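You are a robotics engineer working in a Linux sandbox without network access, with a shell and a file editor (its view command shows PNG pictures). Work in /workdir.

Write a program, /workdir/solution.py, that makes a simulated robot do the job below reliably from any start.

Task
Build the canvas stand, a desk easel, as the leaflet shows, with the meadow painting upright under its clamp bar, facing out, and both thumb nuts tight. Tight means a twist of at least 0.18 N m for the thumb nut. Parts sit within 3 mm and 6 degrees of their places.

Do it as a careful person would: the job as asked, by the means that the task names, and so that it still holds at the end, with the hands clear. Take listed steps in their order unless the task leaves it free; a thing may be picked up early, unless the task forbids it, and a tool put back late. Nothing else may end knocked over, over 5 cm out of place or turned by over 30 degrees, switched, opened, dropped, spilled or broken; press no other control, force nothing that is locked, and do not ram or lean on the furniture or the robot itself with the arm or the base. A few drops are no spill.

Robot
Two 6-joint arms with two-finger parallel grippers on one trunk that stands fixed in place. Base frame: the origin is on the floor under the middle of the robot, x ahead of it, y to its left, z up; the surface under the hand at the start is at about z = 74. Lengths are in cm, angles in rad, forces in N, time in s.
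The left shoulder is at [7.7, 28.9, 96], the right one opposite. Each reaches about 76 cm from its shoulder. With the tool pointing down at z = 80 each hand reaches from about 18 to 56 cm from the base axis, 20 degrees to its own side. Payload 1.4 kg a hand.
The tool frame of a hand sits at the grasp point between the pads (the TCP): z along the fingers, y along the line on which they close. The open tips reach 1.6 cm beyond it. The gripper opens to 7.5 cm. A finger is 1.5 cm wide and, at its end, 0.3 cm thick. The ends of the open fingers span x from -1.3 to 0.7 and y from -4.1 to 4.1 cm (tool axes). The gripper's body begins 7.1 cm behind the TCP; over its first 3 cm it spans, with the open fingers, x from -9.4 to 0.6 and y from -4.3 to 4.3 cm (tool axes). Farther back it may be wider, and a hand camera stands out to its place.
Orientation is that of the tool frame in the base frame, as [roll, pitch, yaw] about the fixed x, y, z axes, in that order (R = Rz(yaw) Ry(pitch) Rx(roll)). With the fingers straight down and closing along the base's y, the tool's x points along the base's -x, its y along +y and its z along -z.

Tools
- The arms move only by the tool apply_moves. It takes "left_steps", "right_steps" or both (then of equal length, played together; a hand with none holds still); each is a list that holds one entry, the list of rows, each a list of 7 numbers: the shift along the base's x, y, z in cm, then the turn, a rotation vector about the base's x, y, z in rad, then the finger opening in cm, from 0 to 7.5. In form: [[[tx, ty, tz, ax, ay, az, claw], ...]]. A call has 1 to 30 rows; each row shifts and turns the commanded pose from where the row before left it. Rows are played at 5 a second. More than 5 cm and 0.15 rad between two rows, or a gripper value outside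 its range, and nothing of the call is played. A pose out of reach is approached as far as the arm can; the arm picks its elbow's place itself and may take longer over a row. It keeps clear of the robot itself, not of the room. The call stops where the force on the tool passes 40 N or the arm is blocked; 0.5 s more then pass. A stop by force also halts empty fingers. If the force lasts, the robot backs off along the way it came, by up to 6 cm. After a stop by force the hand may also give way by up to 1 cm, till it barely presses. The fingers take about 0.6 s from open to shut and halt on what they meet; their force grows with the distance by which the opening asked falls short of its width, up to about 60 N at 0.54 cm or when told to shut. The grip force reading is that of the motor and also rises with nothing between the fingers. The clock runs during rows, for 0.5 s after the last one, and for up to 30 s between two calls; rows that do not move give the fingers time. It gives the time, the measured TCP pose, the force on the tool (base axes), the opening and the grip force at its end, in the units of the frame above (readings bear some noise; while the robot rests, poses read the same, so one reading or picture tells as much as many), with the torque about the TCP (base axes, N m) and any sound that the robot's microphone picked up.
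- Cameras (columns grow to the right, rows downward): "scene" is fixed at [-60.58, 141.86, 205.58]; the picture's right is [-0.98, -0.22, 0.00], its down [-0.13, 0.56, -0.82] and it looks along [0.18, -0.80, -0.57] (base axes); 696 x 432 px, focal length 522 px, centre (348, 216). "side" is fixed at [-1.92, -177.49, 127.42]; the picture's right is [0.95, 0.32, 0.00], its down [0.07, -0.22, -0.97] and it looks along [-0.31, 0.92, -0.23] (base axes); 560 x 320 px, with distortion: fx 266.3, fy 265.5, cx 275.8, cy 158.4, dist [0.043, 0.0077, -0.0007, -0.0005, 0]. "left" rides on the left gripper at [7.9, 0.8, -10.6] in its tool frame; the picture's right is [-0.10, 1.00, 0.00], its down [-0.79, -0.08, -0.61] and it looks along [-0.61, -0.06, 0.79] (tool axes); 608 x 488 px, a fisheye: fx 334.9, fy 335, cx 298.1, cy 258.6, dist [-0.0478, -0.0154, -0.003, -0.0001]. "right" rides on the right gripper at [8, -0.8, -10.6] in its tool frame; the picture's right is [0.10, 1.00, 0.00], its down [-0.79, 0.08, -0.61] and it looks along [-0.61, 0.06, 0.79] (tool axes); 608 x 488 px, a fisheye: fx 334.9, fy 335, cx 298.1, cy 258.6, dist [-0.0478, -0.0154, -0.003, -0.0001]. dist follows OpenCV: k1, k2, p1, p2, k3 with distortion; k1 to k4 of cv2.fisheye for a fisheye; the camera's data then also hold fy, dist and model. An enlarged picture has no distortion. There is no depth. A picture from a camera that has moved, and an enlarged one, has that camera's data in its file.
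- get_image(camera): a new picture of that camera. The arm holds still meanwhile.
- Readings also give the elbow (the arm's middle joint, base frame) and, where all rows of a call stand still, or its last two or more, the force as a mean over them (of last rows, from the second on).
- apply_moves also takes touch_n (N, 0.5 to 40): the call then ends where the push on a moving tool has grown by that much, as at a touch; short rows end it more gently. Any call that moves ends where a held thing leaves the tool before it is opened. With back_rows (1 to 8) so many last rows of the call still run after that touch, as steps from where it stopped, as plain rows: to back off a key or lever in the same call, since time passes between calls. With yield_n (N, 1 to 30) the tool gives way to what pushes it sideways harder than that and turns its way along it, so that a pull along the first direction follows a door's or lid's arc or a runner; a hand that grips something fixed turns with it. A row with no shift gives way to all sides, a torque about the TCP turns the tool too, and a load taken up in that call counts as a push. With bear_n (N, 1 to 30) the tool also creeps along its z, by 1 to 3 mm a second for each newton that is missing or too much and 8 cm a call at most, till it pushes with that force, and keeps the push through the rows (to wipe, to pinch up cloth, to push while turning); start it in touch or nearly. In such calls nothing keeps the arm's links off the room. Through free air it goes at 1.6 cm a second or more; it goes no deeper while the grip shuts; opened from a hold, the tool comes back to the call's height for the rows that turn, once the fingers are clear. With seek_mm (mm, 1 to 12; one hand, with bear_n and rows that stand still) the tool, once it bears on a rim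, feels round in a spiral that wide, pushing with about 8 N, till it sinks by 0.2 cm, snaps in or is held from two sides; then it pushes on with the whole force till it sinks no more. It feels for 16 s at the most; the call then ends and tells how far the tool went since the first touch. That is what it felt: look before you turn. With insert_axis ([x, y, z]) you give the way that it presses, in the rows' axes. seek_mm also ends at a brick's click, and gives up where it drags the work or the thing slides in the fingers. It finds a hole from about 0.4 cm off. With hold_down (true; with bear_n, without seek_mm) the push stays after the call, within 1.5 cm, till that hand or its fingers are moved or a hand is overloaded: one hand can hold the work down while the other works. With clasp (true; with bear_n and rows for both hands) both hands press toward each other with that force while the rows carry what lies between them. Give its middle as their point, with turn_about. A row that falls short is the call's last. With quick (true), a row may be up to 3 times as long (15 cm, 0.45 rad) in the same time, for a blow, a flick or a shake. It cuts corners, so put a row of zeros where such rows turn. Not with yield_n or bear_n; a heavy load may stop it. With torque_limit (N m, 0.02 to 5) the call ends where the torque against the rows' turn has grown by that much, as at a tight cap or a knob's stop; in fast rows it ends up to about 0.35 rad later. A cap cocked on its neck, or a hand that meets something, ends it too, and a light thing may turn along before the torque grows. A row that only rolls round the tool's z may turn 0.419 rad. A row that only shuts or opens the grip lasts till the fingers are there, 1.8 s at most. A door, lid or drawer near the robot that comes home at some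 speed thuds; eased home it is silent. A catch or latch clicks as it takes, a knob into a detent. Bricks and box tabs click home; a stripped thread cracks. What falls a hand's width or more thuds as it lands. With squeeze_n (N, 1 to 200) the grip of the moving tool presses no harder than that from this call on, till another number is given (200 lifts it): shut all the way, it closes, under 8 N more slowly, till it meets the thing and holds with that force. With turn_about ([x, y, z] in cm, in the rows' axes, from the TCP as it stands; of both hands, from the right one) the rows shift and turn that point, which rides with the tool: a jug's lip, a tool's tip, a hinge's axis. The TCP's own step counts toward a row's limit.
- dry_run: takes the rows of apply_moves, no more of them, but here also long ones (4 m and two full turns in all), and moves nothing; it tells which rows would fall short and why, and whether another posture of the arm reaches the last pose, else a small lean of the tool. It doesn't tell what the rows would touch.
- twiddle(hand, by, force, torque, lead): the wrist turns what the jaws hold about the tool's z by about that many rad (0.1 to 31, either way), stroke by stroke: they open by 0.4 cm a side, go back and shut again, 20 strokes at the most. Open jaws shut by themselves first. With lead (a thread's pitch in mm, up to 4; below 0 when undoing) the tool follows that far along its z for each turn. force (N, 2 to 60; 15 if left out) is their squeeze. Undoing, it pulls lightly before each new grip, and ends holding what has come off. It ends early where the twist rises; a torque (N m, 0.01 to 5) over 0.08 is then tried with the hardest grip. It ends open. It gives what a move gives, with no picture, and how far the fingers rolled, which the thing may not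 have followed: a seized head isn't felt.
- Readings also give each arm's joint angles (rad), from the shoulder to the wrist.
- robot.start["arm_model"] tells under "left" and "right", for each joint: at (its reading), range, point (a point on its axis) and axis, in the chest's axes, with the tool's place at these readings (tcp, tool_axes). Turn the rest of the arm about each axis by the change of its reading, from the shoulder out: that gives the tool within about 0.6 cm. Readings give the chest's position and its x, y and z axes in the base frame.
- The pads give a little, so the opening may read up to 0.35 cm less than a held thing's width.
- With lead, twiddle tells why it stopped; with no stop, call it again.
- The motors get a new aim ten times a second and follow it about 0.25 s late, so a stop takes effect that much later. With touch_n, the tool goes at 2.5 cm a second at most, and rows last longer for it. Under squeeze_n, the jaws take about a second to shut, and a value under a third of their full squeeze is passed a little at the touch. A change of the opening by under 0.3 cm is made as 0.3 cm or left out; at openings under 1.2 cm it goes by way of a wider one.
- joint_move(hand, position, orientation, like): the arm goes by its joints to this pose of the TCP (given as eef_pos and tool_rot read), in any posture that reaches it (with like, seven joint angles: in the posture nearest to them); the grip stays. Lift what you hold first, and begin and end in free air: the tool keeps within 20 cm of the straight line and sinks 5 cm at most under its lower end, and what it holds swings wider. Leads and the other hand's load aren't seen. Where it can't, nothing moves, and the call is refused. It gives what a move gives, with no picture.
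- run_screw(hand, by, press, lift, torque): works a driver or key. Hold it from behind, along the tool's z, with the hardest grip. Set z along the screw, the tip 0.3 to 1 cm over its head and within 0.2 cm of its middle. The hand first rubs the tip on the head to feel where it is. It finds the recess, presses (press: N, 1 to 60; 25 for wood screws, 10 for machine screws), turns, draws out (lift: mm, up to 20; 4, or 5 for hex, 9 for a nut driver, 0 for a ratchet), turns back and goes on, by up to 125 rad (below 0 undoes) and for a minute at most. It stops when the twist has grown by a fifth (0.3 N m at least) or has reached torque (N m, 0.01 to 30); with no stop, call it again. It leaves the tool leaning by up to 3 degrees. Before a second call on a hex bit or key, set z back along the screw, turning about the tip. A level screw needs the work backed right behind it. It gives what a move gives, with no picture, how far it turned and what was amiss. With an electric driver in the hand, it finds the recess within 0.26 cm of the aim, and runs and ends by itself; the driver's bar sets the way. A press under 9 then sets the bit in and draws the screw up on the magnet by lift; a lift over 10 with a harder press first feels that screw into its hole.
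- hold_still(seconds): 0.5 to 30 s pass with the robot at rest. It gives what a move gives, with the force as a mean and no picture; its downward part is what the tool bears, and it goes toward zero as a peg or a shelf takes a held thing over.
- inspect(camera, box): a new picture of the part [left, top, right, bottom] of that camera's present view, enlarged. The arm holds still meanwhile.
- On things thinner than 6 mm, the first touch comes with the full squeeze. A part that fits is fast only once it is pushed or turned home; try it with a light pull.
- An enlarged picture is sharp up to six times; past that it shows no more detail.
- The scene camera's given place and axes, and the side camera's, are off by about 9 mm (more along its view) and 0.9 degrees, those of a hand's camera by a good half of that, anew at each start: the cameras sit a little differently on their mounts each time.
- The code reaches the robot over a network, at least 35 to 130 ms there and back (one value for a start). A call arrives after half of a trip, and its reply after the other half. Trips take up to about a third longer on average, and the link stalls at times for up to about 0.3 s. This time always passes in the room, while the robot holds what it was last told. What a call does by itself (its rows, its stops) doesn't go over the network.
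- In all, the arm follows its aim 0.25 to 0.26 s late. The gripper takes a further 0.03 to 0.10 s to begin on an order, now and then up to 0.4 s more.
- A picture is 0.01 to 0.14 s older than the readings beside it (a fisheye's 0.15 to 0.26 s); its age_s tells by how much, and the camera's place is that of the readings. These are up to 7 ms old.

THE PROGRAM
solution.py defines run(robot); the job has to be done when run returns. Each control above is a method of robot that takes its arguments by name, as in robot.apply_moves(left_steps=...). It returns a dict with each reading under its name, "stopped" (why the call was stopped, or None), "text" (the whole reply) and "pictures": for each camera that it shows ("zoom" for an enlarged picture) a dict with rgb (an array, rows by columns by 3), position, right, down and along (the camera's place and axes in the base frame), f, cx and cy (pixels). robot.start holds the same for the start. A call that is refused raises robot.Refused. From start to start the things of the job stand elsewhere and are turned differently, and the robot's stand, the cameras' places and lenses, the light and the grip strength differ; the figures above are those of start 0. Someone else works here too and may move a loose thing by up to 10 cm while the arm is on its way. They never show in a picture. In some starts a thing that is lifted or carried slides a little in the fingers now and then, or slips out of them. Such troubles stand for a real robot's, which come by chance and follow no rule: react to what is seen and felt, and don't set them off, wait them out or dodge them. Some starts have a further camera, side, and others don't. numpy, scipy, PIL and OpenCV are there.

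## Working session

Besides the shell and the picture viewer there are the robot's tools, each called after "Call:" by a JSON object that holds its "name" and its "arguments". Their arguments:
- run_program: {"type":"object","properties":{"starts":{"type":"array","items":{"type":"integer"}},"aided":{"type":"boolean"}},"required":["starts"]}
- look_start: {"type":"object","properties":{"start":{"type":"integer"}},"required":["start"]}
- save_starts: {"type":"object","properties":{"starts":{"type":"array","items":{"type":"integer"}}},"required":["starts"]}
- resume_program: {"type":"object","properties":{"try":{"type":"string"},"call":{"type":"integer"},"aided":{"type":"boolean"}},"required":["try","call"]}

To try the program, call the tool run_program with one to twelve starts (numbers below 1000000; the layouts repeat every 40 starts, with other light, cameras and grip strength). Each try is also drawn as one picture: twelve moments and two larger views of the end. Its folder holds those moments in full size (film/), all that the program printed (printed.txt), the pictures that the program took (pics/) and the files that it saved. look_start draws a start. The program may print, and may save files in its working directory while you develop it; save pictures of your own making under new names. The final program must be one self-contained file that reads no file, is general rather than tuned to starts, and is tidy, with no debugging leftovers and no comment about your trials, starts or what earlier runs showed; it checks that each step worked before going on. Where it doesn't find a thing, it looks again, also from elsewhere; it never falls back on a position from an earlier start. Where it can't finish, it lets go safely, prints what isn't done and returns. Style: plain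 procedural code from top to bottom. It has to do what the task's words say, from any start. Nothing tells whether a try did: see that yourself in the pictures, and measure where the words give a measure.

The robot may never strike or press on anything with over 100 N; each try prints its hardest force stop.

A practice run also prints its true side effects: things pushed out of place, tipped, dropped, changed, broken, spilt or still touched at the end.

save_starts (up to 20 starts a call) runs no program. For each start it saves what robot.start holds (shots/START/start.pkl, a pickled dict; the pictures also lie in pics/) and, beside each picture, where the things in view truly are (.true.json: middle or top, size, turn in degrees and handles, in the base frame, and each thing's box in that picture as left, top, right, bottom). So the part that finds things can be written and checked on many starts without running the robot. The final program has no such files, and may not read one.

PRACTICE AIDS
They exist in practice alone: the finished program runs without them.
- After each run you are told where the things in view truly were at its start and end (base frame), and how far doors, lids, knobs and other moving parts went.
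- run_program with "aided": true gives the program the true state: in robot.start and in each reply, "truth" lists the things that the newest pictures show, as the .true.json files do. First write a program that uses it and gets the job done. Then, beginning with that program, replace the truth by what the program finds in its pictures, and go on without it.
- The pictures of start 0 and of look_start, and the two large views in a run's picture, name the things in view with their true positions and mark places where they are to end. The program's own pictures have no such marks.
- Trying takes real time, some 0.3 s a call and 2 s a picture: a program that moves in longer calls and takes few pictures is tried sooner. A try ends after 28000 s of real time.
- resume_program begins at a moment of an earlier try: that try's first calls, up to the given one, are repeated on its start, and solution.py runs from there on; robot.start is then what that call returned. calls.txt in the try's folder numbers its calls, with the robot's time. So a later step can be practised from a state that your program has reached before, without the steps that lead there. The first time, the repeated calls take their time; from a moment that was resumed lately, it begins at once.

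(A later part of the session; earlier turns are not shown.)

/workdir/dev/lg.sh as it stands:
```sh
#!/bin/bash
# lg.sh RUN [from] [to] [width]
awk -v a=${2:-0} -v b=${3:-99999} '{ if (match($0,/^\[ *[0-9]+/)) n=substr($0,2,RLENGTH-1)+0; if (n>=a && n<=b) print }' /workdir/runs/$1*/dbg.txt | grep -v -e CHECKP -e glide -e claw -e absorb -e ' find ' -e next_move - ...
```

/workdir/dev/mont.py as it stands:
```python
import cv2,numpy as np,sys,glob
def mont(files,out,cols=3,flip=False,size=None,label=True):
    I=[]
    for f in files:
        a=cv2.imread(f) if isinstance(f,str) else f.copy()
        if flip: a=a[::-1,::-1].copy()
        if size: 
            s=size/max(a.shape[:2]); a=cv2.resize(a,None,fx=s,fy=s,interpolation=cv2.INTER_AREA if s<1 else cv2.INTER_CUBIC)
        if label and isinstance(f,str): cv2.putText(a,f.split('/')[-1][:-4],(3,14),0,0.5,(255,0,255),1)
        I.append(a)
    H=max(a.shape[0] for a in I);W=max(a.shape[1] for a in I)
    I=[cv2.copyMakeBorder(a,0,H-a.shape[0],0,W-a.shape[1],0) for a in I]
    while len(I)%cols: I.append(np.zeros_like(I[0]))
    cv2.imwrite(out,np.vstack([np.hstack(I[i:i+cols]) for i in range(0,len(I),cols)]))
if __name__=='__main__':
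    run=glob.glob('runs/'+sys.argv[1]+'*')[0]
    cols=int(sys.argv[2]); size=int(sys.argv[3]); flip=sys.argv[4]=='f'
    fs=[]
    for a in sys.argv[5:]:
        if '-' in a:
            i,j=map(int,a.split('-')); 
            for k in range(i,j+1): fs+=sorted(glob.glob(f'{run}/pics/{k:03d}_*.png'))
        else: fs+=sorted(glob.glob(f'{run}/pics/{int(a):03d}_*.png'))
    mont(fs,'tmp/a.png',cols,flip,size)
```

```bash
cd /workdir; awk '{ if (match($0,/^\[ *[0-9]+/)) n=substr($0,2,RLENGTH-1)+0; if (n>=780 && n<=875) print }' runs/023_start15/dbg.txt | grep -v -e claw -e discover | cut -c1-330
```

```text
[ 780 1227.1] absorb right  leaflet=0.42/0.37 base=0.50/0.24 painting=0.87/0.21 ledge=0.41/0.23 upright 2=0.30/0.24 back rail=0.28/0.22 upright 1=0.47/0.20 rest=0.84/0.23 nut 1=0.89/0.17 nut 2=0.77/0.16 cup=0.57/0.17 0.5s
[ 782 1229.6]   glide right calls 2 err [0.02 0.06 0.01] [ 0.1  -0.15 -0.08] F [-2.4, -1.0, 1.0]
[ 784 1232.7]   glide right calls 1 err [-0.16  0.12 -0.27] [-0.1   0.27 -0.17] F [1.1, -0.2, -2.2]
[ 785 1232.7] absorb right  leaflet=0.68/0.33 base=0.72/0.24 painting=0.81/0.22 ledge=0.63/0.23 upright 2=0.18/0.24 back rail=0.53/0.22 upright 1=0.48/0.21 rest=0.85/0.20 nut 2=0.72/0.16 cup=0.67/0.18 nut 1=0.79/0.06 0.7s
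[ 785 1232.7] < take right nut 1  13.5s
[ 785 1232.7] > next_move nut 1
[ 785 1232.7] < next_move nut 1  0.3s
[ 785 1232.7] CHECKPOINT put_down nut 1 base:(1.3,0.6,0.1) painting:(1.4,0.7,0.1) rest:(1.0,0.2,-0.1) ledge:(1.3,0.6,-0.0) clamp bar:(1.3,0.6,0.1) upright 2:(1.4,0.7,-0.0) back rail:(1.3,0.7,0.1) nut 1:(1.1,0.5,-0.0) nut 2:(1.0,0.5,-0.0) head rail:(1.4,0.7,0.0) upright 1:(1.2,0.6,-0.0) cup:(1.1,0.5,0.0)
[ 785 1232.7] > put_down nut 1
[ 787 1237.3] absorb right  leaflet=0.93/0.27 base=0.76/0.16 painting=0.69/0.16 ledge=0.39/0.16 upright 2=0.42/0.17 back rail=0.00/0.15 upright 1=0.29/0.14 nut 2=0.70/0.08 cup=0.32/0.10 nut 1=0.82/0.01 0.7s
[ 789 1241.8]   glide right calls 2 err [0.02 0.1  0.1 ] [ 0.08 -0.16 -0.21] F [0.5, -0.5, -0.1]
[ 790 1241.8] absorb right  leaflet=0.73/0.17 base=0.62/0.15 painting=0.75/0.13 ledge=0.17/0.14 upright 2=0.11/0.14 upright 1=0.01/0.12 nut 1=0.79/0.02 nut 2=0.80/0.10 cup=0.58/0.11 0.4s
[ 791 1243.3]   glide right calls 1 err [ 0.01  0.01 -0.03] [ 0.15 -0.11 -0.15] F [0.4, -0.5, 2.0]
[ 791 1243.3] > let_go nut 1 table
[ 793 1246.6]   glide right calls 1 err [ 0.08  0.09 -0.19] [ 0.13 -0.02 -0.24] F [-0.4, -0.4, -1.6]
[ 794 1246.6] absorb right  leaflet=0.90/0.27 base=0.53/0.19 painting=0.52/0.17 ledge=0.64/0.18 upright 2=0.23/0.18 back rail=0.00/0.16 upright 1=0.34/0.15 nut 2=0.71/0.13 cup=0.58/0.14 nut 1=0.88/0.17 0.4s
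[ 794 1246.6] < let_go nut 1 table  2.7s
[ 794 1246.6] < put_down nut 1  15.1s
[ 794 1246.6] > find nut 1
[ 794 1246.6] < find nut 1  0.0s
[ 794 1246.6] > next_move nut 1
[ 794 1246.6] < next_move nut 1  1.6s
[ 794 1246.6] CHECKPOINT take right nut 1 base:(1.3,0.6,0.1) painting:(1.4,0.7,0.1) rest:(1.0,0.2,-0.1) ledge:(1.3,0.6,-0.0) clamp bar:(1.3,0.6,0.1) upright 2:(1.4,0.7,-0.0) back rail:(1.3,0.7,0.1) nut 1:(1.1,0.5,0.0) nut 2:(1.0,0.5,-0.0) head rail:(1.4,0.7,0.0) upright 1:(1.2,0.6,-0.0) cup:(1.1,0.5,0.0)
[ 794 1246.6] > take right nut 1
[ 797 1250.9] absorb right  leaflet=0.89/0.44 base=0.60/0.20 painting=0.70/0.21 ledge=0.51/0.20 upright 2=0.23/0.22 back rail=0.00/0.20 upright 1=0.34/0.18 nut 1=0.87/0.12 nut 2=0.70/0.16 cup=0.62/0.12 0.4s
[ 799 1253.8]   glide right calls 2 err [0.02 0.04 0.09] [ 0.21 -0.26  0.05] F [0.4, -0.3, 1.4]
[ 800 1253.8] absorb right  leaflet=0.87/0.55 base=0.41/0.38 painting=0.72/0.34 ledge=0.39/0.36 upright 2=0.15/0.37 upright 1=0.07/0.30 nut 1=0.85/0.24 nut 2=0.79/0.24 cup=0.67/0.26 0.4s
[ 801 1255.3]   glide right calls 1 err [-0.07 -0.01 -0.07] [-0.    0.11  0.24] F [-2.2, 0.0, 1.0]
[ 803 1258.2]   glide right calls 1 err [-0.04 -0.04 -0.34] [-0.23  0.18  0.05] F [-0.2, 0.0, -2.1]
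[ 804 1258.2] absorb right  leaflet=0.86/0.20 base=0.63/0.14 painting=0.76/0.13 ledge=0.25/0.14 back rail=0.00/0.12 upright 1=0.27/0.11 nut 2=0.69/0.10 cup=0.36/0.10 nut 1=0.79/0.11 0.7s
[ 804 1258.2] < take right nut 1  10.7s
[ 804 1258.2] > next_move nut 1
[ 804 1258.2] < next_move nut 1  0.3s
[ 804 1258.2] CHECKPOINT put_down nut 1 base:(1.3,0.6,0.1) painting:(1.4,0.8,0.1) rest:(1.0,0.2,-0.1) ledge:(1.3,0.6,-0.0) clamp bar:(1.3,0.6,0.1) upright 2:(1.3,0.7,-0.0) back rail:(1.3,0.7,0.1) nut 1:(1.1,0.4,0.1) nut 2:(1.0,0.5,-0.0) head rail:(1.4,0.8,0.0) upright 1:(1.2,0.6,-0.0) cup:(1.1,0.5,0.0)
[ 804 1258.2] > put_down nut 1
[ 806 1261.8] absorb right  leaflet=0.90/0.25 base=0.38/0.16 painting=0.61/0.15 ledge=0.55/0.16 back rail=0.00/0.15 upright 1=0.39/0.13 nut 2=0.89/0.09 cup=0.68/0.10 nut 1=0.80/0.02 0.5s
[ 808 1266.0]   glide right calls 2 err [0.1  0.09 0.1 ] [ 0.22 -0.26 -0.11] F [-0.5, 0.5, 1.7]
[ 809 1266.0] absorb right  leaflet=0.92/0.08 base=0.47/0.06 painting=0.70/0.05 ledge=0.79/0.06 upright 1=0.31/0.05 nut 1=0.80/0.01 nut 2=0.73/0.06 cup=0.54/0.05 0.4s
[ 810 1267.6]   glide right calls 1 err [-0.09 -0.    0.04] [-0.02 -0.08  0.06] F [0.6, 0.6, 0.3]
[ 810 1267.6] > let_go nut 1 table
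[ 812 1270.9]   glide right calls 1 err [ 0.2  -0.17 -0.29] [0.27 0.28 0.31] F [0.7, 0.3, -1.1]
[ 813 1270.9] absorb right  leaflet=0.92/0.32 base=0.43/0.23 painting=0.66/0.22 ledge=0.64/0.23 upright 2=0.15/0.24 back rail=0.00/0.21 upright 1=0.37/0.20 rest=0.55/0.12 nut 2=0.89/0.13 cup=0.48/0.16 nut 1=0.88/0.15 0.4s
[ 813 1270.9] < let_go nut 1 table  3.1s
[ 813 1270.9] < put_down nut 1  15.1s
[ 813 1270.9] > find nut 1
[ 813 1270.9] < find nut 1  0.0s
[ 813 1270.9] > next_move nut 1
[ 813 1270.9] < next_move nut 1  2.0s
[ 813 1270.9] CHECKPOINT take right nut 1 base:(1.3,0.6,0.1) painting:(1.4,0.8,0.1) rest:(1.0,0.2,-0.0) ledge:(1.3,0.6,-0.0) clamp bar:(1.3,0.6,0.1) upright 2:(1.4,0.8,-0.0) back rail:(1.3,0.7,0.1) nut 1:(1.0,0.5,0.0) nut 2:(1.0,0.5,-0.0) head rail:(1.4,0.8,0.0) upright 1:(1.2,0.6,-0.0) cup:(1.1,0.5,0.0)
[ 813 1270.9] > take right nut 1
[ 816 1277.3] absorb right  leaflet=0.00/0.31 base=0.67/0.19 painting=0.77/0.18 ledge=0.78/0.18 upright 2=0.42/0.19 back rail=0.90/0.18 upright 1=0.62/0.16 rest=0.81/0.19 nut 1=0.80/0.13 nut 2=0.84/0.14 cup=0.62/0.13 0.5s
[ 818 1280.3]   glide right calls 2 err [-0.02 -0.03 -0.05] [ 0.08  0.02 -0.07] F [-2.0, -0.4, 0.4]
[ 819 1280.3] absorb right  base=0.55/0.15 painting=0.82/0.13 ledge=0.73/0.14 upright 2=0.37/0.15 upright 1=0.70/0.12 rest=0.80/0.11 nut 1=0.75/0.09 nut 2=0.88/0.10 cup=0.43/0.10 0.6s
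[ 820 1282.0]   glide right calls 1 err [ 0.05 -0.02 -0.02] [ 0.16 -0.13 -0.03] F [-0.5, -0.4, 1.9]
[ 822 1284.9]   glide right calls 1 err [-0.07 -0.07 -0.32] [-0.04  0.11 -0.04] F [0.7, -0.4, -1.3]
[ 823 1284.9] absorb right  base=0.65/0.15 painting=0.72/0.13 ledge=0.75/0.14 upright 2=0.47/0.14 back rail=0.94/0.13 upright 1=0.51/0.12 rest=0.81/0.10 nut 2=0.83/0.10 cup=0.62/0.11 nut 1=0.69/0.06 0.5s
[ 823 1284.9] < take right nut 1  12.6s
[ 823 1284.9] > next_move nut 1
[ 823 1284.9] < next_move nut 1  0.3s
[ 823 1284.9] CHECKPOINT put_down nut 1 base:(1.3,0.6,0.1) painting:(1.4,0.8,0.1) rest:(1.0,0.2,-0.0) ledge:(1.3,0.6,-0.0) clamp bar:(1.3,0.7,0.1) upright 2:(1.4,0.7,-0.0) back rail:(1.3,0.7,0.1) nut 1:(0.9,0.5,0.1) nut 2:(1.0,0.5,-0.0) head rail:(1.4,0.8,0.0) upright 1:(1.2,0.6,-0.0) cup:(1.1,0.5,0.0)
[ 823 1284.9] > put_down nut 1
[ 825 1288.8] absorb right  base=0.72/0.30 painting=0.76/0.25 ledge=0.46/0.27 upright 2=0.30/0.28 back rail=0.45/0.24 upright 1=0.70/0.22 rest=0.83/0.22 nut 2=0.82/0.18 cup=0.62/0.20 nut 1=0.69/0.02 0.6s
[ 827 1293.2]   glide right calls 2 err [ 0.03  0.11 -0.1 ] [-0.22  0.01 -0.19] F [0.1, 0.0, -0.1]
[ 828 1293.2] absorb right  base=0.63/0.15 painting=0.78/0.14 ledge=0.50/0.14 upright 2=0.25/0.15 upright 1=0.67/0.12 rest=0.84/0.09 nut 1=0.69/0.02 nut 2=0.79/0.08 cup=0.62/0.10 0.5s
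[ 829 1294.8]   glide right calls 1 err [-0.1   0.01  0.11] [ 0.1   0.12 -0.24] F [-1.0, -1.1, 1.3]
[ 829 1294.8] > let_go nut 1 table
[ 831 1298.1]   glide right calls 1 err [ 0.08  0.02 -0.28] [-0.03  0.16 -0.02] F [0.2, 0.4, -1.6]
[ 832 1298.1] absorb right  leaflet=0.00/0.15 base=0.74/0.10 painting=0.67/0.10 ledge=0.34/0.10 upright 2=0.30/0.11 back rail=0.48/0.09 upright 1=0.75/0.08 rest=0.83/0.06 nut 2=0.83/0.03 cup=0.64/0.05 nut 1=0.81/0.08 0.6s
[ 832 1298.1] < let_go nut 1 table  3.4s
[ 832 1298.1] < put_down nut 1  17.0s
[ 832 1298.1] > find nut 1
[ 832 1298.1] < find nut 1  0.0s
[ 832 1298.1] > next_move nut 1
[ 832 1298.1] < next_move nut 1  1.3s
[ 832 1298.1] CHECKPOINT take right nut 1 base:(1.3,0.6,0.2) painting:(1.4,0.8,0.1) rest:(1.0,0.2,-0.0) ledge:(1.3,0.6,-0.0) clamp bar:(1.3,0.7,0.1) upright 2:(1.4,0.7,-0.0) back rail:(1.3,0.7,0.1) nut 1:(1.1,0.5,-0.0) nut 2:(1.0,0.5,-0.0) head rail:(1.4,0.8,0.1) upright 1:(1.2,0.6,-0.0) cup:(1.1,0.5,0.0)
[ 832 1298.1] > take right nut 1
[ 835 1304.4] absorb right  leaflet=0.93/0.33 base=0.67/0.22 painting=0.62/0.20 ledge=0.34/0.21 clamp bar=0.00/0.19 upright 2=0.28/0.22 back rail=0.13/0.20 upright 1=0.25/0.18 nut 1=0.86/0.14 nut 2=0.83/0.14 cup=0.57/0.15 0.4s
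[ 837 1307.3]   glide right calls 2 err [ 0.01  0.02 -0.05] [-0.25 -0.21 -0.16] F [-2.6, -1.0, 0.4]
[ 838 1307.3] absorb right  leaflet=0.96/0.21 base=0.38/1.40 ledge=0.00/1.45 upright 2=0.08/2.61 back rail=0.00/1.67 nut 1=0.73/0.13 nut 2=0.68/0.12 cup=0.39/0.12 0.9s
[ 839 1309.4]   glide right calls 1 err [-0.01 -0.03  0.02] [ 0.26  0.13 -0.2 ] F [-2.4, -1.2, 2.1]
[ 841 1312.3]   glide right calls 1 err [-0.12  0.11 -0.21] [-0.15  0.15 -0.02] F [0.9, 0.2, -1.5]
[ 842 1312.3] absorb right  leaflet=0.96/0.25 base=0.17/0.19 painting=0.67/0.18 ledge=0.54/0.18 clamp bar=0.00/0.17 upright 2=0.67/0.19 back rail=0.12/0.17 upright 1=0.32/0.16 nut 2=0.83/0.14 cup=0.58/0.14 nut 1=0.75/0.10 0.6s
[ 842 1312.3] < take right nut 1  14.8s
[ 842 1312.3] > next_move nut 1
[ 842 1312.3] < next_move nut 1  0.2s
[ 842 1312.3] CHECKPOINT put_down nut 1 base:(2.8,0.5,0.2) painting:(3.0,1.0,0.1) rest:(1.0,0.2,-0.0) ledge:(2.8,0.8,-0.0) clamp bar:(2.8,1.3,0.1) upright 2:(4.0,1.3,-0.0) back rail:(2.9,1.4,0.1) nut 1:(1.1,0.5,0.0) nut 2:(1.0,0.5,-0.0) head rail:(3.0,1.8,0.1) upright 1:(1.7,1.3,-0.0) cup:(1.1,0.5,0.0)
[ 842 1312.3] > put_down nut 1
[ 844 1316.1] absorb right  leaflet=0.96/0.29 base=0.19/0.19 ledge=0.32/0.18 clamp bar=0.00/0.19 upright 2=0.83/0.21 back rail=0.20/0.18 head rail=0.00/0.18 upright 1=0.43/0.16 nut 2=0.83/0.11 cup=0.14/0.12 nut 1=0.77/0.03 0.7s
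[ 846 1320.5]   glide right calls 2 err [0.13 0.05 0.1 ] [-0.07 -0.25 -0.23] F [0.5, 0.0, -0.6]
[ 847 1320.5] absorb right  leaflet=0.93/0.37 base=0.37/0.24 ledge=0.05/0.23 clamp bar=0.00/0.21 upright 2=0.28/0.24 back rail=0.04/0.21 head rail=0.00/0.20 upright 1=0.46/0.19 nut 1=0.74/0.02 nut 2=0.68/0.14 cup=0.18/0.15 0.6s
[ 848 1322.4]   glide right calls 1 err [-0.14 -0.04 -0.  ] [-0.26  0.27  0.09] F [-0.2, 0.0, 1.0]
[ 848 1322.4] > let_go nut 1 table
[ 850 1325.7]   glide right calls 1 err [ 0.22  0.04 -0.14] [0.52 0.17 0.11] F [1.0, 1.7, -1.0]
[ 851 1325.7] absorb right  leaflet=0.94/0.16 base=0.12/0.14 painting=0.74/0.12 ledge=0.17/0.13 clamp bar=0.00/0.12 upright 2=0.83/0.14 back rail=0.18/0.12 head rail=0.00/0.11 upright 1=0.62/0.11 nut 2=0.76/0.09 cup=0.53/0.10 nut 1=0.82/0.05 0.6s
[ 851 1325.7] < let_go nut 1 table  3.5s
[ 851 1325.7] < put_down nut 1  17.9s
[ 851 1325.7] > find nut 1
[ 851 1325.7] < find nut 1  0.0s
[ 851 1325.7] > next_move nut 1
[ 851 1325.7] < next_move nut 1  1.7s
[ 851 1325.7] CHECKPOINT take right nut 1 base:(2.8,0.4,0.2) painting:(2.9,1.0,0.1) rest:(1.0,0.1,-0.0) ledge:(2.8,0.7,-0.0) clamp bar:(2.8,1.3,0.1) upright 2:(3.9,1.2,-0.0) back rail:(2.9,1.4,0.1) nut 1:(1.1,0.6,0.0) nut 2:(1.0,0.4,-0.0) head rail:(2.9,1.7,0.1) upright 1:(1.7,1.3,-0.0) cup:(1.0,0.5,0.0)
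[ 851 1325.7] > take right nut 1
[ 854 1331.6] absorb right  leaflet=0.77/0.18 base=0.05/0.15 ledge=0.08/0.14 nut 1=0.83/0.10 nut 2=0.77/0.14 cup=0.65/0.13 0.3s
[ 857 1335.3]   glide right calls 3 err [-0.18 -0.09 -0.21] [-0.1   0.61 -0.06] F [1.5, 1.8, -2.0]
[ 858 1335.3] absorb right  leaflet=0.82/0.19 base=0.08/0.14 nut 1=0.79/0.09 nut 2=0.75/0.10 cup=0.56/0.10 0.2s
[ 860 1337.6]   glide right calls 2 err [ 0.02  0.09 -0.1 ] [0.06 0.06 0.03] F [-2.5, -1.8, 0.2]
[ 862 1340.5]   glide right calls 1 err [-0.05  0.04 -0.15] [-0.02 -0.   -0.01] F [1.7, 0.7, -1.3]
[ 863 1340.5] absorb right  leaflet=0.86/0.07 base=0.10/0.09 nut 2=0.74/0.08 cup=0.79/0.08 nut 1=0.69/0.04 0.4s
[ 863 1340.5] < take right nut 1  12.7s
[ 863 1340.5] > next_move nut 1
[ 863 1340.5] < next_move nut 1  0.2s
[ 863 1340.5] CHECKPOINT put_down nut 1 base:(2.8,0.4,0.2) painting:(2.9,1.0,0.1) rest:(1.0,0.1,-0.0) ledge:(2.8,0.7,-0.0) clamp bar:(2.8,1.3,0.1) upright 2:(3.9,1.2,-0.0) back rail:(2.9,1.4,0.1) nut 1:(1.1,0.5,0.1) nut 2:(1.0,0.4,-0.0) head rail:(2.9,1.7,0.1) upright 1:(1.7,1.3,-0.0) cup:(1.0,0.5,0.0)
[ 863 1340.5] > put_down nut 1
[ 865 1344.9] absorb right  leaflet=0.36/0.35 base=0.11/0.22 painting=0.20/0.21 ledge=0.30/0.22 upright 2=0.00/0.23 back rail=0.52/0.21 upright 1=0.45/0.19 rest=0.89/0.22 nut 2=0.73/0.16 cup=0.64/0.15 nut 1=0.69/0.01 0.6s
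[ 866 1348.2]   glide right calls 1 err [ 0.04 -0.06 -0.02] [0.03 0.28 0.  ] F [-2.7, -2.0, 0.0]
[ 867 1348.2] absorb right  base=0.17/0.09 painting=0.51/0.08 ledge=0.28/0.08 upright 1=0.29/0.07 rest=0.86/0.16 nut 1=0.69/0.01 nut 2=0.73/0.11 cup=0.65/0.09 0.4s
[ 868 1351.6]   glide right calls 1 err [-0.13  0.03  0.14] [0.07 0.18 0.05] F [-1.0, -1.1, 1.5]
[ 868 1351.6] > let_go nut 1 table
[ 870 1354.9]   glide right calls 1 err [ 0.03 -0.03 -0.38] [-0.01  0.05 -0.06] F [3.1, 1.3, -0.2]
[ 871 1354.9] absorb right  base=0.11/0.78 painting=0.28/0.80 ledge=0.29/0.80 upright 2=0.03/1.31 back rail=0.38/0.88 upright 1=0.31/0.49 rest=0.90/0.14 nut 2=0.77/0.10 cup=0.64/0.11 nut 1=0.81/0.09 1.1s
[ 871 1354.9] < let_go nut 1 table  6.0s
[ 871 1354.9] < put_down nut 1  21.1s
[ 871 1354.9] < fetch nut 1 TROUBLE no suitable grip was found for the nut 1
[ 871 1354.9] < present nut 1 TROUBLE no suitable grip was found for the nut 1
[ 871 1354.9] < mount nut 1 TROUBLE no suitable grip was found for the nut 1
[ 871 1354.9] PRINT Setback: no suitable grip was found for the nut 1.
[ 871 1354.9] > find base
[ 871 1354.9] > view 
[ 875 1366.8] absorb left  leaflet=0.90/0.48 base=0.30/0.39 painting=0.22/0.31 ledge=0.51/0.35 clamp bar=0.24/0.27 upright 2=0.37/0.29 back rail=0.10/0.29 head rail=0.63/0.25 upright 1=0.09/0.32 nut 1=0.73/0.47 nut 2=0.70/0.51 cup=0.69/0.43 0.4s
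[ 875 1366.8] < view   9.6s
[ 875 1366.8] > view 
```

```bash
cd /workdir; bash dev/lg.sh 023_start15 1100 1560 170 | grep -v -e '> view' -e '< view' | head -120
```

```text
[1128 1929.1] > mount nut 1
[1128 1929.1] > take left nut 1
[1139 1947.8] > put_down nut 1
[1149 1968.9] > take left nut 1 0
[1162 1995.7] < post_watcher nut 1 True 7.5s
[1167 1997.6]    line_up [-0.09  0.02  2.39]
[1168 2000.1]    line_up [-0.02  0.07  1.94]
[1169 2001.1]    line_up [0.06 0.09 1.7 ]
[1170 2002.0]    line_up [0.14 0.06 1.7 ]
[1171 2003.0]    line_up [0.04 0.03 1.63]
[1172 2004.2]    sink 1.22 lag 0.1 push 1.8 [ 0.14 -0.23  1.32] [-0.3, 0.5, 1.1]
[1173 2005.3]    sink 0.82 lag -0.02 push 1.2 [ 0.13 -0.16  0.81] [3.0, -2.0, 1.2]
[1174 2006.5]    sink 0.42 lag 0.34 push 6.7 [ 0.12 -0.16  0.76] [1.5, -2.0, 6.5]
[1175 2007.4]    sink 0.4 lag 0.3 push 8.2 [ 0.19 -0.11  0.7 ] [0.8, -1.3, 7.9]
[1178 2008.4]    after sink [ 0.19 -0.13  0.73]
[1181 2013.0] < mount nut 1  107.1s
[1181 2013.0] > screw nut 1
[1303 2278.7] > tighten left nut 1 -0.6000000000000023
[1308 2284.8] < tighten left nut 1 -0.6000000000000023 0.39263735742452577 14.5s
[1311 2287.1] PRINT The nut 1 is tightened to about 0.39 N m.
[1311 2287.1] < screw nut 1  364.7s
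[1311 2287.1] > mount nut 2
[1311 2287.1] > take right nut 2
[1320 2302.5] > put_down nut 2
[1329 2315.2] > take left nut 2 1
[1343 2345.6] < post_watcher nut 2 True 6.9s
[1348 2347.0]    line_up [-0.08  0.13  2.38]
[1349 2349.5]    line_up [0.04 0.01 2.02]
[1350 2350.5]    line_up [ 0.04 -0.04  1.84]
[1351 2351.6]    sink 1.43 lag -0.15 push -2.2 [-0.06  0.11  1.29] [2.9, 0.0, 0.5]
[1352 2352.8]    sink 1.03 lag -0.11 push -1.7 [0.04 0.01 0.92] [0.9, 0.4, 0.6]
[1353 2354.0]    sink 0.63 lag 0.08 push 3.8 [0.   0.03 0.72] [2.0, -0.3, 6.4]
[1354 2354.9]    sink 0.4 lag 0.27 push 8.2 [0.04 0.03 0.67] [0.7, -0.6, 10.7]
[1357 2355.9]    after sink [-0.06  0.01  0.7 ]
[1360 2360.4] < mount nut 2  86.5s
[1360 2360.4] > screw nut 2
[1414 2512.5] STOPPED apply_moves stopped in row 8 (left hand): the torque grew by the amount asked; the commanded pose is now the measured one
[1419 2518.8] > tighten left nut 2 1.9
[1424 2524.7] < tighten left nut 2 1.9 0.3525631888542315 14.2s
[1427 2526.8] PRINT The nut 2 is tightened to about 0.35 N m.
[1427 2526.8] < screw nut 2  233.6s
[1427 2526.8] > mount cup
[1427 2526.8] > take left cup 22
[1440 2548.8] STOPPED apply_moves stopped in row 6 (left hand): the held thing left the tool; the commanded pose is now the measured one
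[1441 2549.8] < mount cup TROUBLE the cup left the fingers
[1441 2549.8] PRINT Setback: the cup left the fingers.
[1441 2549.8] > mount cup
[1459 2581.5] > take right cup
[1468 2596.2] > put_down cup
[1479 2618.2] > take left cup 48
[1494 2655.8] < post_watcher cup True 9.1s
[1498 2659.2]    line_up [0.02 0.2  1.26]
[1499 2661.2]    line_up [0.08 0.04 1.18]
[1500 2662.3]    sink 0.78 lag 0.1 push 0.4 [0.   0.03 0.88] [3.0, -0.5, -0.7]
[1501 2663.5]    sink 0.38 lag 0.31 push 0.8 [ 0.01 -0.1   0.69] [0.2, -0.6, -0.3]
[1502 2664.6]    sink -0.02 lag 0.35 push 2.2 [-0.08 -0.09  0.33] [-2.5, 0.4, 1.1]
[1503 2665.6]    sink -0.1 lag 0.27 push 1.2 [-0.07 -0.12  0.17] [-1.9, -0.8, 0.1]
[1506 2666.5]    after sink [ 0.08 -0.18  0.83]
[1510 2670.1]    line_up [0.08 0.15 0.99]
[1511 2673.3]    line_up [0.12 0.28 0.65]
[1512 2674.3]    line_up [0.02 0.19 0.71]
[1513 2675.2]    line_up [0.02 0.19 0.71]
[1514 2676.2]    line_up [-0.08 -0.15  0.77]
[1515 2677.1]    line_up [-0.03 -0.1   0.69]
[1516 2678.3]    sink 0.29 lag 0.36 push 0.9 [ 0.01 -0.13  0.65] [0.9, -0.2, -0.7]
[1517 2679.4]    sink -0.1 lag 0.32 push 1.6 [ 0.01 -0.06  0.22] [-0.5, -0.2, 0.0]
[1520 2680.4]    after sink [-0.27 -0.51  0.81]
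[1524 2682.9]    line_up [0.19 0.45 1.03]
[1525 2685.8]    line_up [0.11 0.28 1.02]
[1526 2686.8]    line_up [0.13 0.05 0.99]
[1527 2688.0]    sink 0.59 lag 0.03 push 0.4 [0.06 0.16 0.62] [-1.8, -0.6, -0.8]
[1528 2689.1]    sink 0.19 lag 0.22 push 1.4 [-0.06 -0.02  0.41] [-1.8, -0.3, 0.2]
[1529 2690.1]    sink -0.1 lag 0.37 push 2.1 [ 0.04 -0.06  0.27] [0.7, 0.0, 0.9]
[1532 2691.0]    after sink [-0.3  -0.54  0.67]
[1536 2693.8]    line_up [-0.11 -0.11  1.81]
[1537 2696.8]    line_up [-0.04 -0.01  1.5 ]
[1538 2697.7]    line_up [-0.03  0.07  1.24]
[1539 2698.9]    sink 0.84 lag -0.11 push -0.7 [-0.01 -0.05  0.72] [2.0, 0.1, 0.1]
[1540 2700.0]    sink 0.44 lag 0.07 push -0.4 [ 0.1  -0.08  0.51] [-0.3, -0.5, 0.4]
[1541 2701.2]    sink 0.04 lag 0.1 push 0.9 [-0.08 -0.17  0.14] [-0.9, 0.1, 1.7]
[1542 2702.1]    sink -0.1 lag 0.07 push 0.0 [-0.07 -0.25 -0.03] [-1.5, -0.1, 0.8]
[1545 2703.1]    after sink [-0.11 -0.31 -0.  ]
[1548 2707.7] < mount cup  194.7s
[1550 2719.2] PRINT The stand is built.
```

```bash
cd /workdir; awk '{ if (match($0,/^\[ *[0-9]+/)) n=substr($0,2,RLENGTH-1)+0; if (n>=1486 && n<=1548) print }' runs/023_start15/dbg.txt | grep -e absorb | sed -E 's/(leaflet|rest|painting|ledge|clamp bar|back rail|head rail|upright [12]|nut [12])=[0-9.]+\/[0-9.]+ //g' | cut -c1-150; cat dev/ov.py; python3 dev/ov.py 023_start15 3 600 1497 1498 1505 1506 1544 1545
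```

```text
[1489 2636.6] absorb left  base=0.91/0.14 cup=0.67/0.21 0.4s
[1492 2647.2] absorb left  base=0.66/0.12 cup=0.66/0.53 0.5s
[1495 2655.8] absorb right  base=0.49/0.10 cup=0.13/0.10 0.5s
[1497 2659.2] absorb right  base=0.39/0.11 cup=0.49/0.55 0.5s
[1498 2659.2] absorb left  base=0.73/0.29 cup=0.54/0.03 0.2s
[1505 2666.5] absorb right  base=0.40/0.07 cup=0.70/0.65 0.6s
[1506 2666.5] absorb left  base=0.58/0.11 cup=0.53/0.17 0.2s
[1508 2670.1] absorb right  base=0.37/0.08 cup=0.12/0.00 0.6s
[1509 2670.1] absorb left  base=0.71/0.04 cup=0.69/0.29 0.5s
[1510 2670.1] absorb right zoom base=0.26/0.00 cup=0.72/0.61 0.4s
[1519 2680.4] absorb right  base=0.44/0.12 cup=0.10/0.10 0.6s
[1520 2680.4] absorb left  base=0.67/0.19 cup=0.66/0.58 0.4s
[1522 2682.9] absorb right  base=0.41/0.04 cup=0.63/0.55 0.5s
[1523 2682.9] absorb left  base=0.74/0.10 cup=0.19/0.11 0.6s
[1524 2682.9] absorb right zoom base=0.23/0.00 cup=0.67/0.05 0.2s
[1531 2691.0] absorb right  base=0.48/0.09 cup=0.11/0.08 0.7s
[1532 2691.0] absorb left  base=0.58/0.11 cup=0.66/0.54 0.4s
[1534 2693.8] absorb right  base=0.45/0.03 cup=0.26/0.00 0.6s
[1535 2693.8] absorb left  base=0.59/0.07 cup=0.62/0.01 0.4s
[1536 2693.8] absorb right zoom base=0.36/0.00 cup=0.32/0.00 0.4s
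[1544 2703.1] absorb right  base=0.48/0.05 cup=0.09/0.06 0.7s
[1545 2703.1] absorb left  base=0.54/0.07 cup=0.62/0.01 0.4s
[1548 2707.7] absorb left  base=0.57/0.09 cup=0.73/0.17 0.4s
import sys,glob; sys.path.insert(0,'/workdir/dev')
from mont import mont
run=sorted(glob.glob('/workdir/runs/'+sys.argv[1]+'*'))[0]
fs=[]
al=sorted(glob.glob(run+'/ov/*.jpg'))
for a in sys.argv[4:]:
    i,j=(map(int,a.split('-')) if '-' in a else (int(a),int(a)))
    fs+=[f for f in al if i<=int(f[-8:-4])<=j]
mont(fs,'/workdir/tmp/a.png',int(sys.argv[2]),False,int(sys.argv[3]))
```

View /workdir/tmp/a.png

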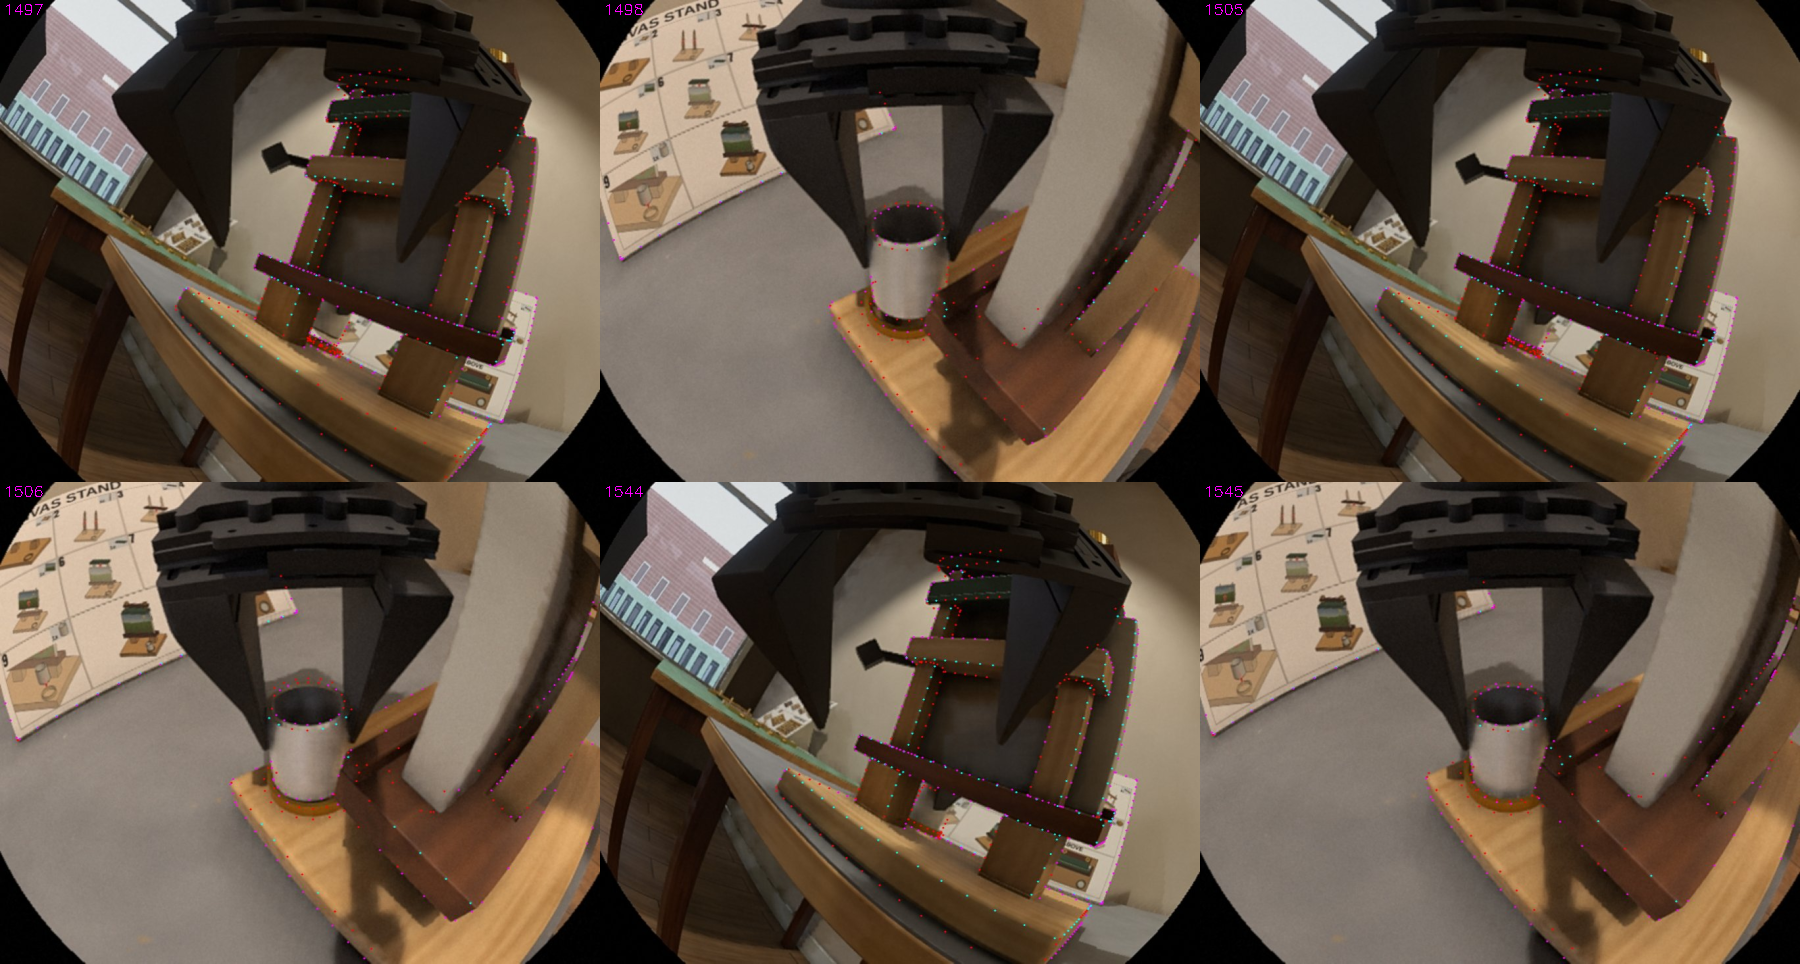

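```bash
cd /workdir; grep -n -e '> mount' -e '< mount' runs/023_start15/dbg.txt | cut -c1-110 | head -30; bash dev/lg.sh 023_start15 335 440 170 | grep -v -e '> view' -e '< view' | head -90
```

```text
279:[ 214  394.7] > mount upright 1
342:[ 262  463.9] < mount upright 1  78.3s
346:[ 262  463.9] > mount upright 2
421:[ 313  551.6] < mount upright 2  98.9s
425:[ 313  551.6] > mount ledge
457:[ 329  580.6] < mount ledge TROUBLE no free way was found for the right hand
462:[ 330  586.7] > mount ledge
588:[ 440  727.4] < mount ledge  232.5s
592:[ 440  727.4] > mount back rail
650:[ 485  791.3] < mount back rail  94.9s
654:[ 485  791.3] > mount painting
745:[ 570  947.2] < mount painting  195.6s
749:[ 570  947.2] > mount clamp bar
860:[ 667 1069.8] < mount clamp bar TROUBLE the right hand cannot reach there
865:[ 667 1069.8] > mount clamp bar
916:[ 709 1133.1] < mount clamp bar  79.8s
920:[ 709 1133.1] > mount head rail
1003:[ 774 1216.2] < mount head rail  112.2s
1007:[ 774 1216.2] > mount nut 1
1160:[ 871 1354.9] < mount nut 1 TROUBLE no suitable grip was found for the nut 1
1594:[1128 1929.1] > mount nut 1
1675:[1181 2013.0] < mount nut 1  107.1s
1755:[1311 2287.1] > mount nut 2
1828:[1360 2360.4] < mount nut 2  86.5s
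1878:[1427 2526.8] > mount cup
1898:[1441 2549.8] < mount cup TROUBLE the cup left the fingers
1903:[1441 2549.8] > mount cup
2045:[1548 2707.7] < mount cup  194.7s
[ 349  628.8] < post_watcher ledge True 5.8s
[ 353  633.0]    line_up [-0.16  0.23 20.39 -0.2   0.22 21.28]
[ 354  636.7]    line_up [ 0.06 -0.15 20.73  0.05 -0.21 21.2 ]
[ 355  637.8]    line_up [ 0.04 -0.02 20.2   0.04 -0.04 20.29]
[ 356  638.8]    line_up [ 0.02 -0.02 19.89  0.02  0.01 19.84]
[ 357  640.2]    sink 19.47 lag -0.22 push -1.3 [-0.02  0.05 19.26 -0.02  0.06 19.23] [4.0, 3.2, 0.1]
[ 358  641.3]    sink 19.07 lag -0.21 push -1.0 [-0.01  0.11 18.87 -0.01  0.11 18.84] [3.4, 1.2, 0.3]
[ 359  642.5]    sink 18.67 lag -0.0 push -0.8 [-0.04  0.01 18.67 -0.04 -0.02 18.66] [-0.3, 0.5, -0.2]
[ 360  643.7]    sink 17.45 lag 0.87 push 0.1 [ 0.42 -0.07 18.16  0.41 -0.02 18.48] [-3.5, -2.2, 0.1]
[ 361  644.9]    sink 17.05 lag 1.14 push 2.0 [ 0.51 -0.24 17.96  0.51 -0.17 18.42] [0.9, 0.7, 2.9]
[ 364  645.8]    after sink [ 0.35 -0.1  17.84  0.34  0.16 17.31]
[ 366  651.2]    sink 17.15 lag 0.13 push -1.3 [-0.06 -0.04 17.28 -0.06 -0.09 17.27] [0.6, 1.7, 0.1]
[ 367  652.4]    sink 16.75 lag 0.44 push -0.2 [-0.05 -0.18 17.17 -0.06 -0.24 17.21] [-2.5, -1.3, 0.7]
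[ 368  653.5]    sink 16.35 lag 0.75 push 1.2 [ 0.09 -0.24 17.01  0.09 -0.24 17.19] [-1.1, 0.0, 2.3]
[ 369  655.5]    sink 13.35 lag 1.5 push 0.9 [ 0.39 -0.34 14.64  0.39 -0.28 15.07] [-0.8, 0.3, 2.1]
[ 372  656.4]    after sink [ 0.39 -0.15 14.99  0.13  0.2  17.45]
[ 377  662.1]    line_up [-0.22 -0.19 17.9  -0.23 -0.58 17.67]
[ 378  665.2]    line_up [-0.11 -0.05 17.66 -0.11 -0.2  17.49]
[ 379  666.1]    line_up [-0.01  0.14 17.51 -0.01  0.17 17.48]
[ 380  667.1]    line_up [-0.08  0.05 17.49 -0.08  0.08 17.45]
[ 381  668.2]    sink 17.07 lag 0.18 push 0.5 [ 0.3  -0.07 17.16  0.3  -0.07 17.35] [2.9, 1.6, 0.8]
[ 382  669.4]    sink 16.67 lag 0.56 push 2.4 [ 0.48 -0.07 17.08  0.48 -0.02 17.39] [1.2, 2.3, 2.5]
[ 383  670.5]    sink 16.27 lag 0.71 push 3.2 [ 0.55 -0.07 16.79  0.54 -0.   17.18] [2.3, 0.8, 3.5]
[ 386  671.5]    after sink [ 0.42 -0.06 16.82  0.4   0.22 17.37]
[ 391  675.1]    line_up [ 0.09 -0.12 17.78  0.09 -0.28 17.66]
[ 392  678.0]    line_up [-0.02  0.1  17.4  -0.03 -0.01 17.24]
[ 393  679.4]    sink 16.92 lag 0.2 push 0.1 [-0.04 -0.13 17.12 -0.04 -0.16 17.11] [1.7, 1.8, 0.0]
[ 394  680.5]    sink 16.52 lag 0.24 push 0.5 [-0.07 -0.1  16.77 -0.07 -0.15 16.76] [1.0, 1.8, 0.3]
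[ 395  681.7]    sink 16.12 lag 0.23 push 0.9 [ 0.03 -0.09 16.34  0.03 -0.05 16.37] [-2.7, -2.9, 0.1]
[ 396  683.6]    sink 13.12 lag 0.3 push 1.6 [-0.03 -0.14 13.41 -0.03 -0.11 13.43] [-1.2, -0.6, 1.1]
[ 397  685.6]    sink 10.12 lag 0.39 push 1.3 [ 0.11 -0.06 10.49  0.11 -0.01 10.52] [-0.5, 0.5, 0.9]
[ 398  686.9]    sink 8.75 lag 0.32 push 0.3 [ 0.19 -0.05  9.07  0.19 -0.02  9.08] [-0.9, 0.2, -0.2]
[ 399  688.0]    sink 8.35 lag 0.44 push 0.6 [ 0.1  -0.17  8.77  0.1  -0.13  8.81] [-0.1, -0.8, 0.3]
[ 400  689.2]    sink 7.95 lag 0.39 push 0.2 [ 0.16 -0.16  8.31  0.16 -0.11  8.38] [-2.8, -2.4, -0.6]
[ 401  690.3]    sink 7.55 lag 0.87 push 2.5 [ 0.32 -0.25  8.31  0.32 -0.15  8.53] [-2.4, -0.6, 1.8]
[ 404  691.3]    after sink [ 0.34 -0.09  8.52  0.33 -0.11  8.81]
[ 409  693.9]    line_up [ 0.08 -0.09  9.26  0.08 -0.09  9.29]
[ 410  696.8]    line_up [-0.02  0.07  9.08 -0.02  0.08  9.07]
[ 411  697.8]    line_up [-0.04  0.01  9.06 -0.04  0.02  9.06]
[ 412  698.7]    line_up [-0.04  0.02  9.07 -0.04  0.02  9.07]
[ 413  699.7]    line_up [-0.01  0.02  8.89 -0.01  0.04  8.88]
[ 414  700.9]    sink 8.48 lag 0.03 push 0.8 [0.14 0.05 8.51 0.14 0.05 8.51] [-0.4, 0.6, 0.7]
[ 415  702.0]    sink 8.08 lag 0.35 push 1.1 [ 0.25 -0.16  8.38  0.25 -0.16  8.48] [-1.5, -1.1, 0.8]
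[ 416  703.2]    sink 7.68 lag 0.68 push 4.0 [ 0.38 -0.19  8.26  0.38 -0.14  8.48] [-1.8, -1.7, 3.7]
[ 419  704.1]    after sink [ 0.35 -0.09  8.46  0.35 -0.08  8.72]
[ 424  706.6]    line_up [ 0.1  -0.09  8.96  0.1  -0.06  8.91]
[ 425  709.8]    sink 8.53 lag 0.01 push -2.0 [-0.2  -0.08  8.57 -0.2  -0.09  8.53] [3.0, 3.0, -0.9]
[ 426  710.9]    sink 8.13 lag 0.27 push 0.3 [-0.25 -0.18  8.42 -0.25 -0.22  8.4 ] [-0.6, -0.4, 0.9]
[ 427  712.1]    sink 7.73 lag 0.28 push -0.1 [-0.2  -0.11  8.02 -0.2  -0.13  8.02] [0.4, -0.1, 0.6]
[ 428  713.2]    sink 7.33 lag 0.04 push -1.1 [-0.26 -0.1   7.4  -0.26 -0.13  7.35] [-1.3, -1.7, -0.7]
[ 429  715.2]    sink 4.33 lag 0.16 push -0.7 [-0.29 -0.28  4.53 -0.29 -0.31  4.46] [0.0, 0.1, -0.1]
[ 430  717.1]    sink 1.33 lag 0.34 push -0.1 [-0.23 -0.2   1.69 -0.23 -0.25  1.65] [-0.8, 0.4, 0.4]
[ 431  718.3]    sink 0.35 lag 0.23 push 0.2 [-0.2  -0.11  0.58 -0.2  -0.14  0.57] [-1.4, -0.5, 0.6]
[ 432  719.5]    sink -0.05 lag 0.35 push -0.0 [-0.18 -0.15  0.29 -0.18 -0.17  0.3 ] [-0.8, 0.1, 0.5]
[ 433  720.6]    sink -0.45 lag 0.64 push 2.7 [-0.1  -0.1   0.13 -0.1  -0.09  0.24] [-4.0, -1.7, 2.7]
[ 434  721.6]    sink -0.5 lag 0.74 push 3.2 [-0.07 -0.15  0.18 -0.07 -0.14  0.3 ] [-3.4, -3.6, 3.3]
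[ 437  722.5]    after sink [-0.04 -0.11  0.35 -0.04 -0.03  0.39]
[ 440  727.4] < mount ledge  232.5s
[ 440  727.4] > mount back rail
[ 440  727.4] > take right back rail 335
```

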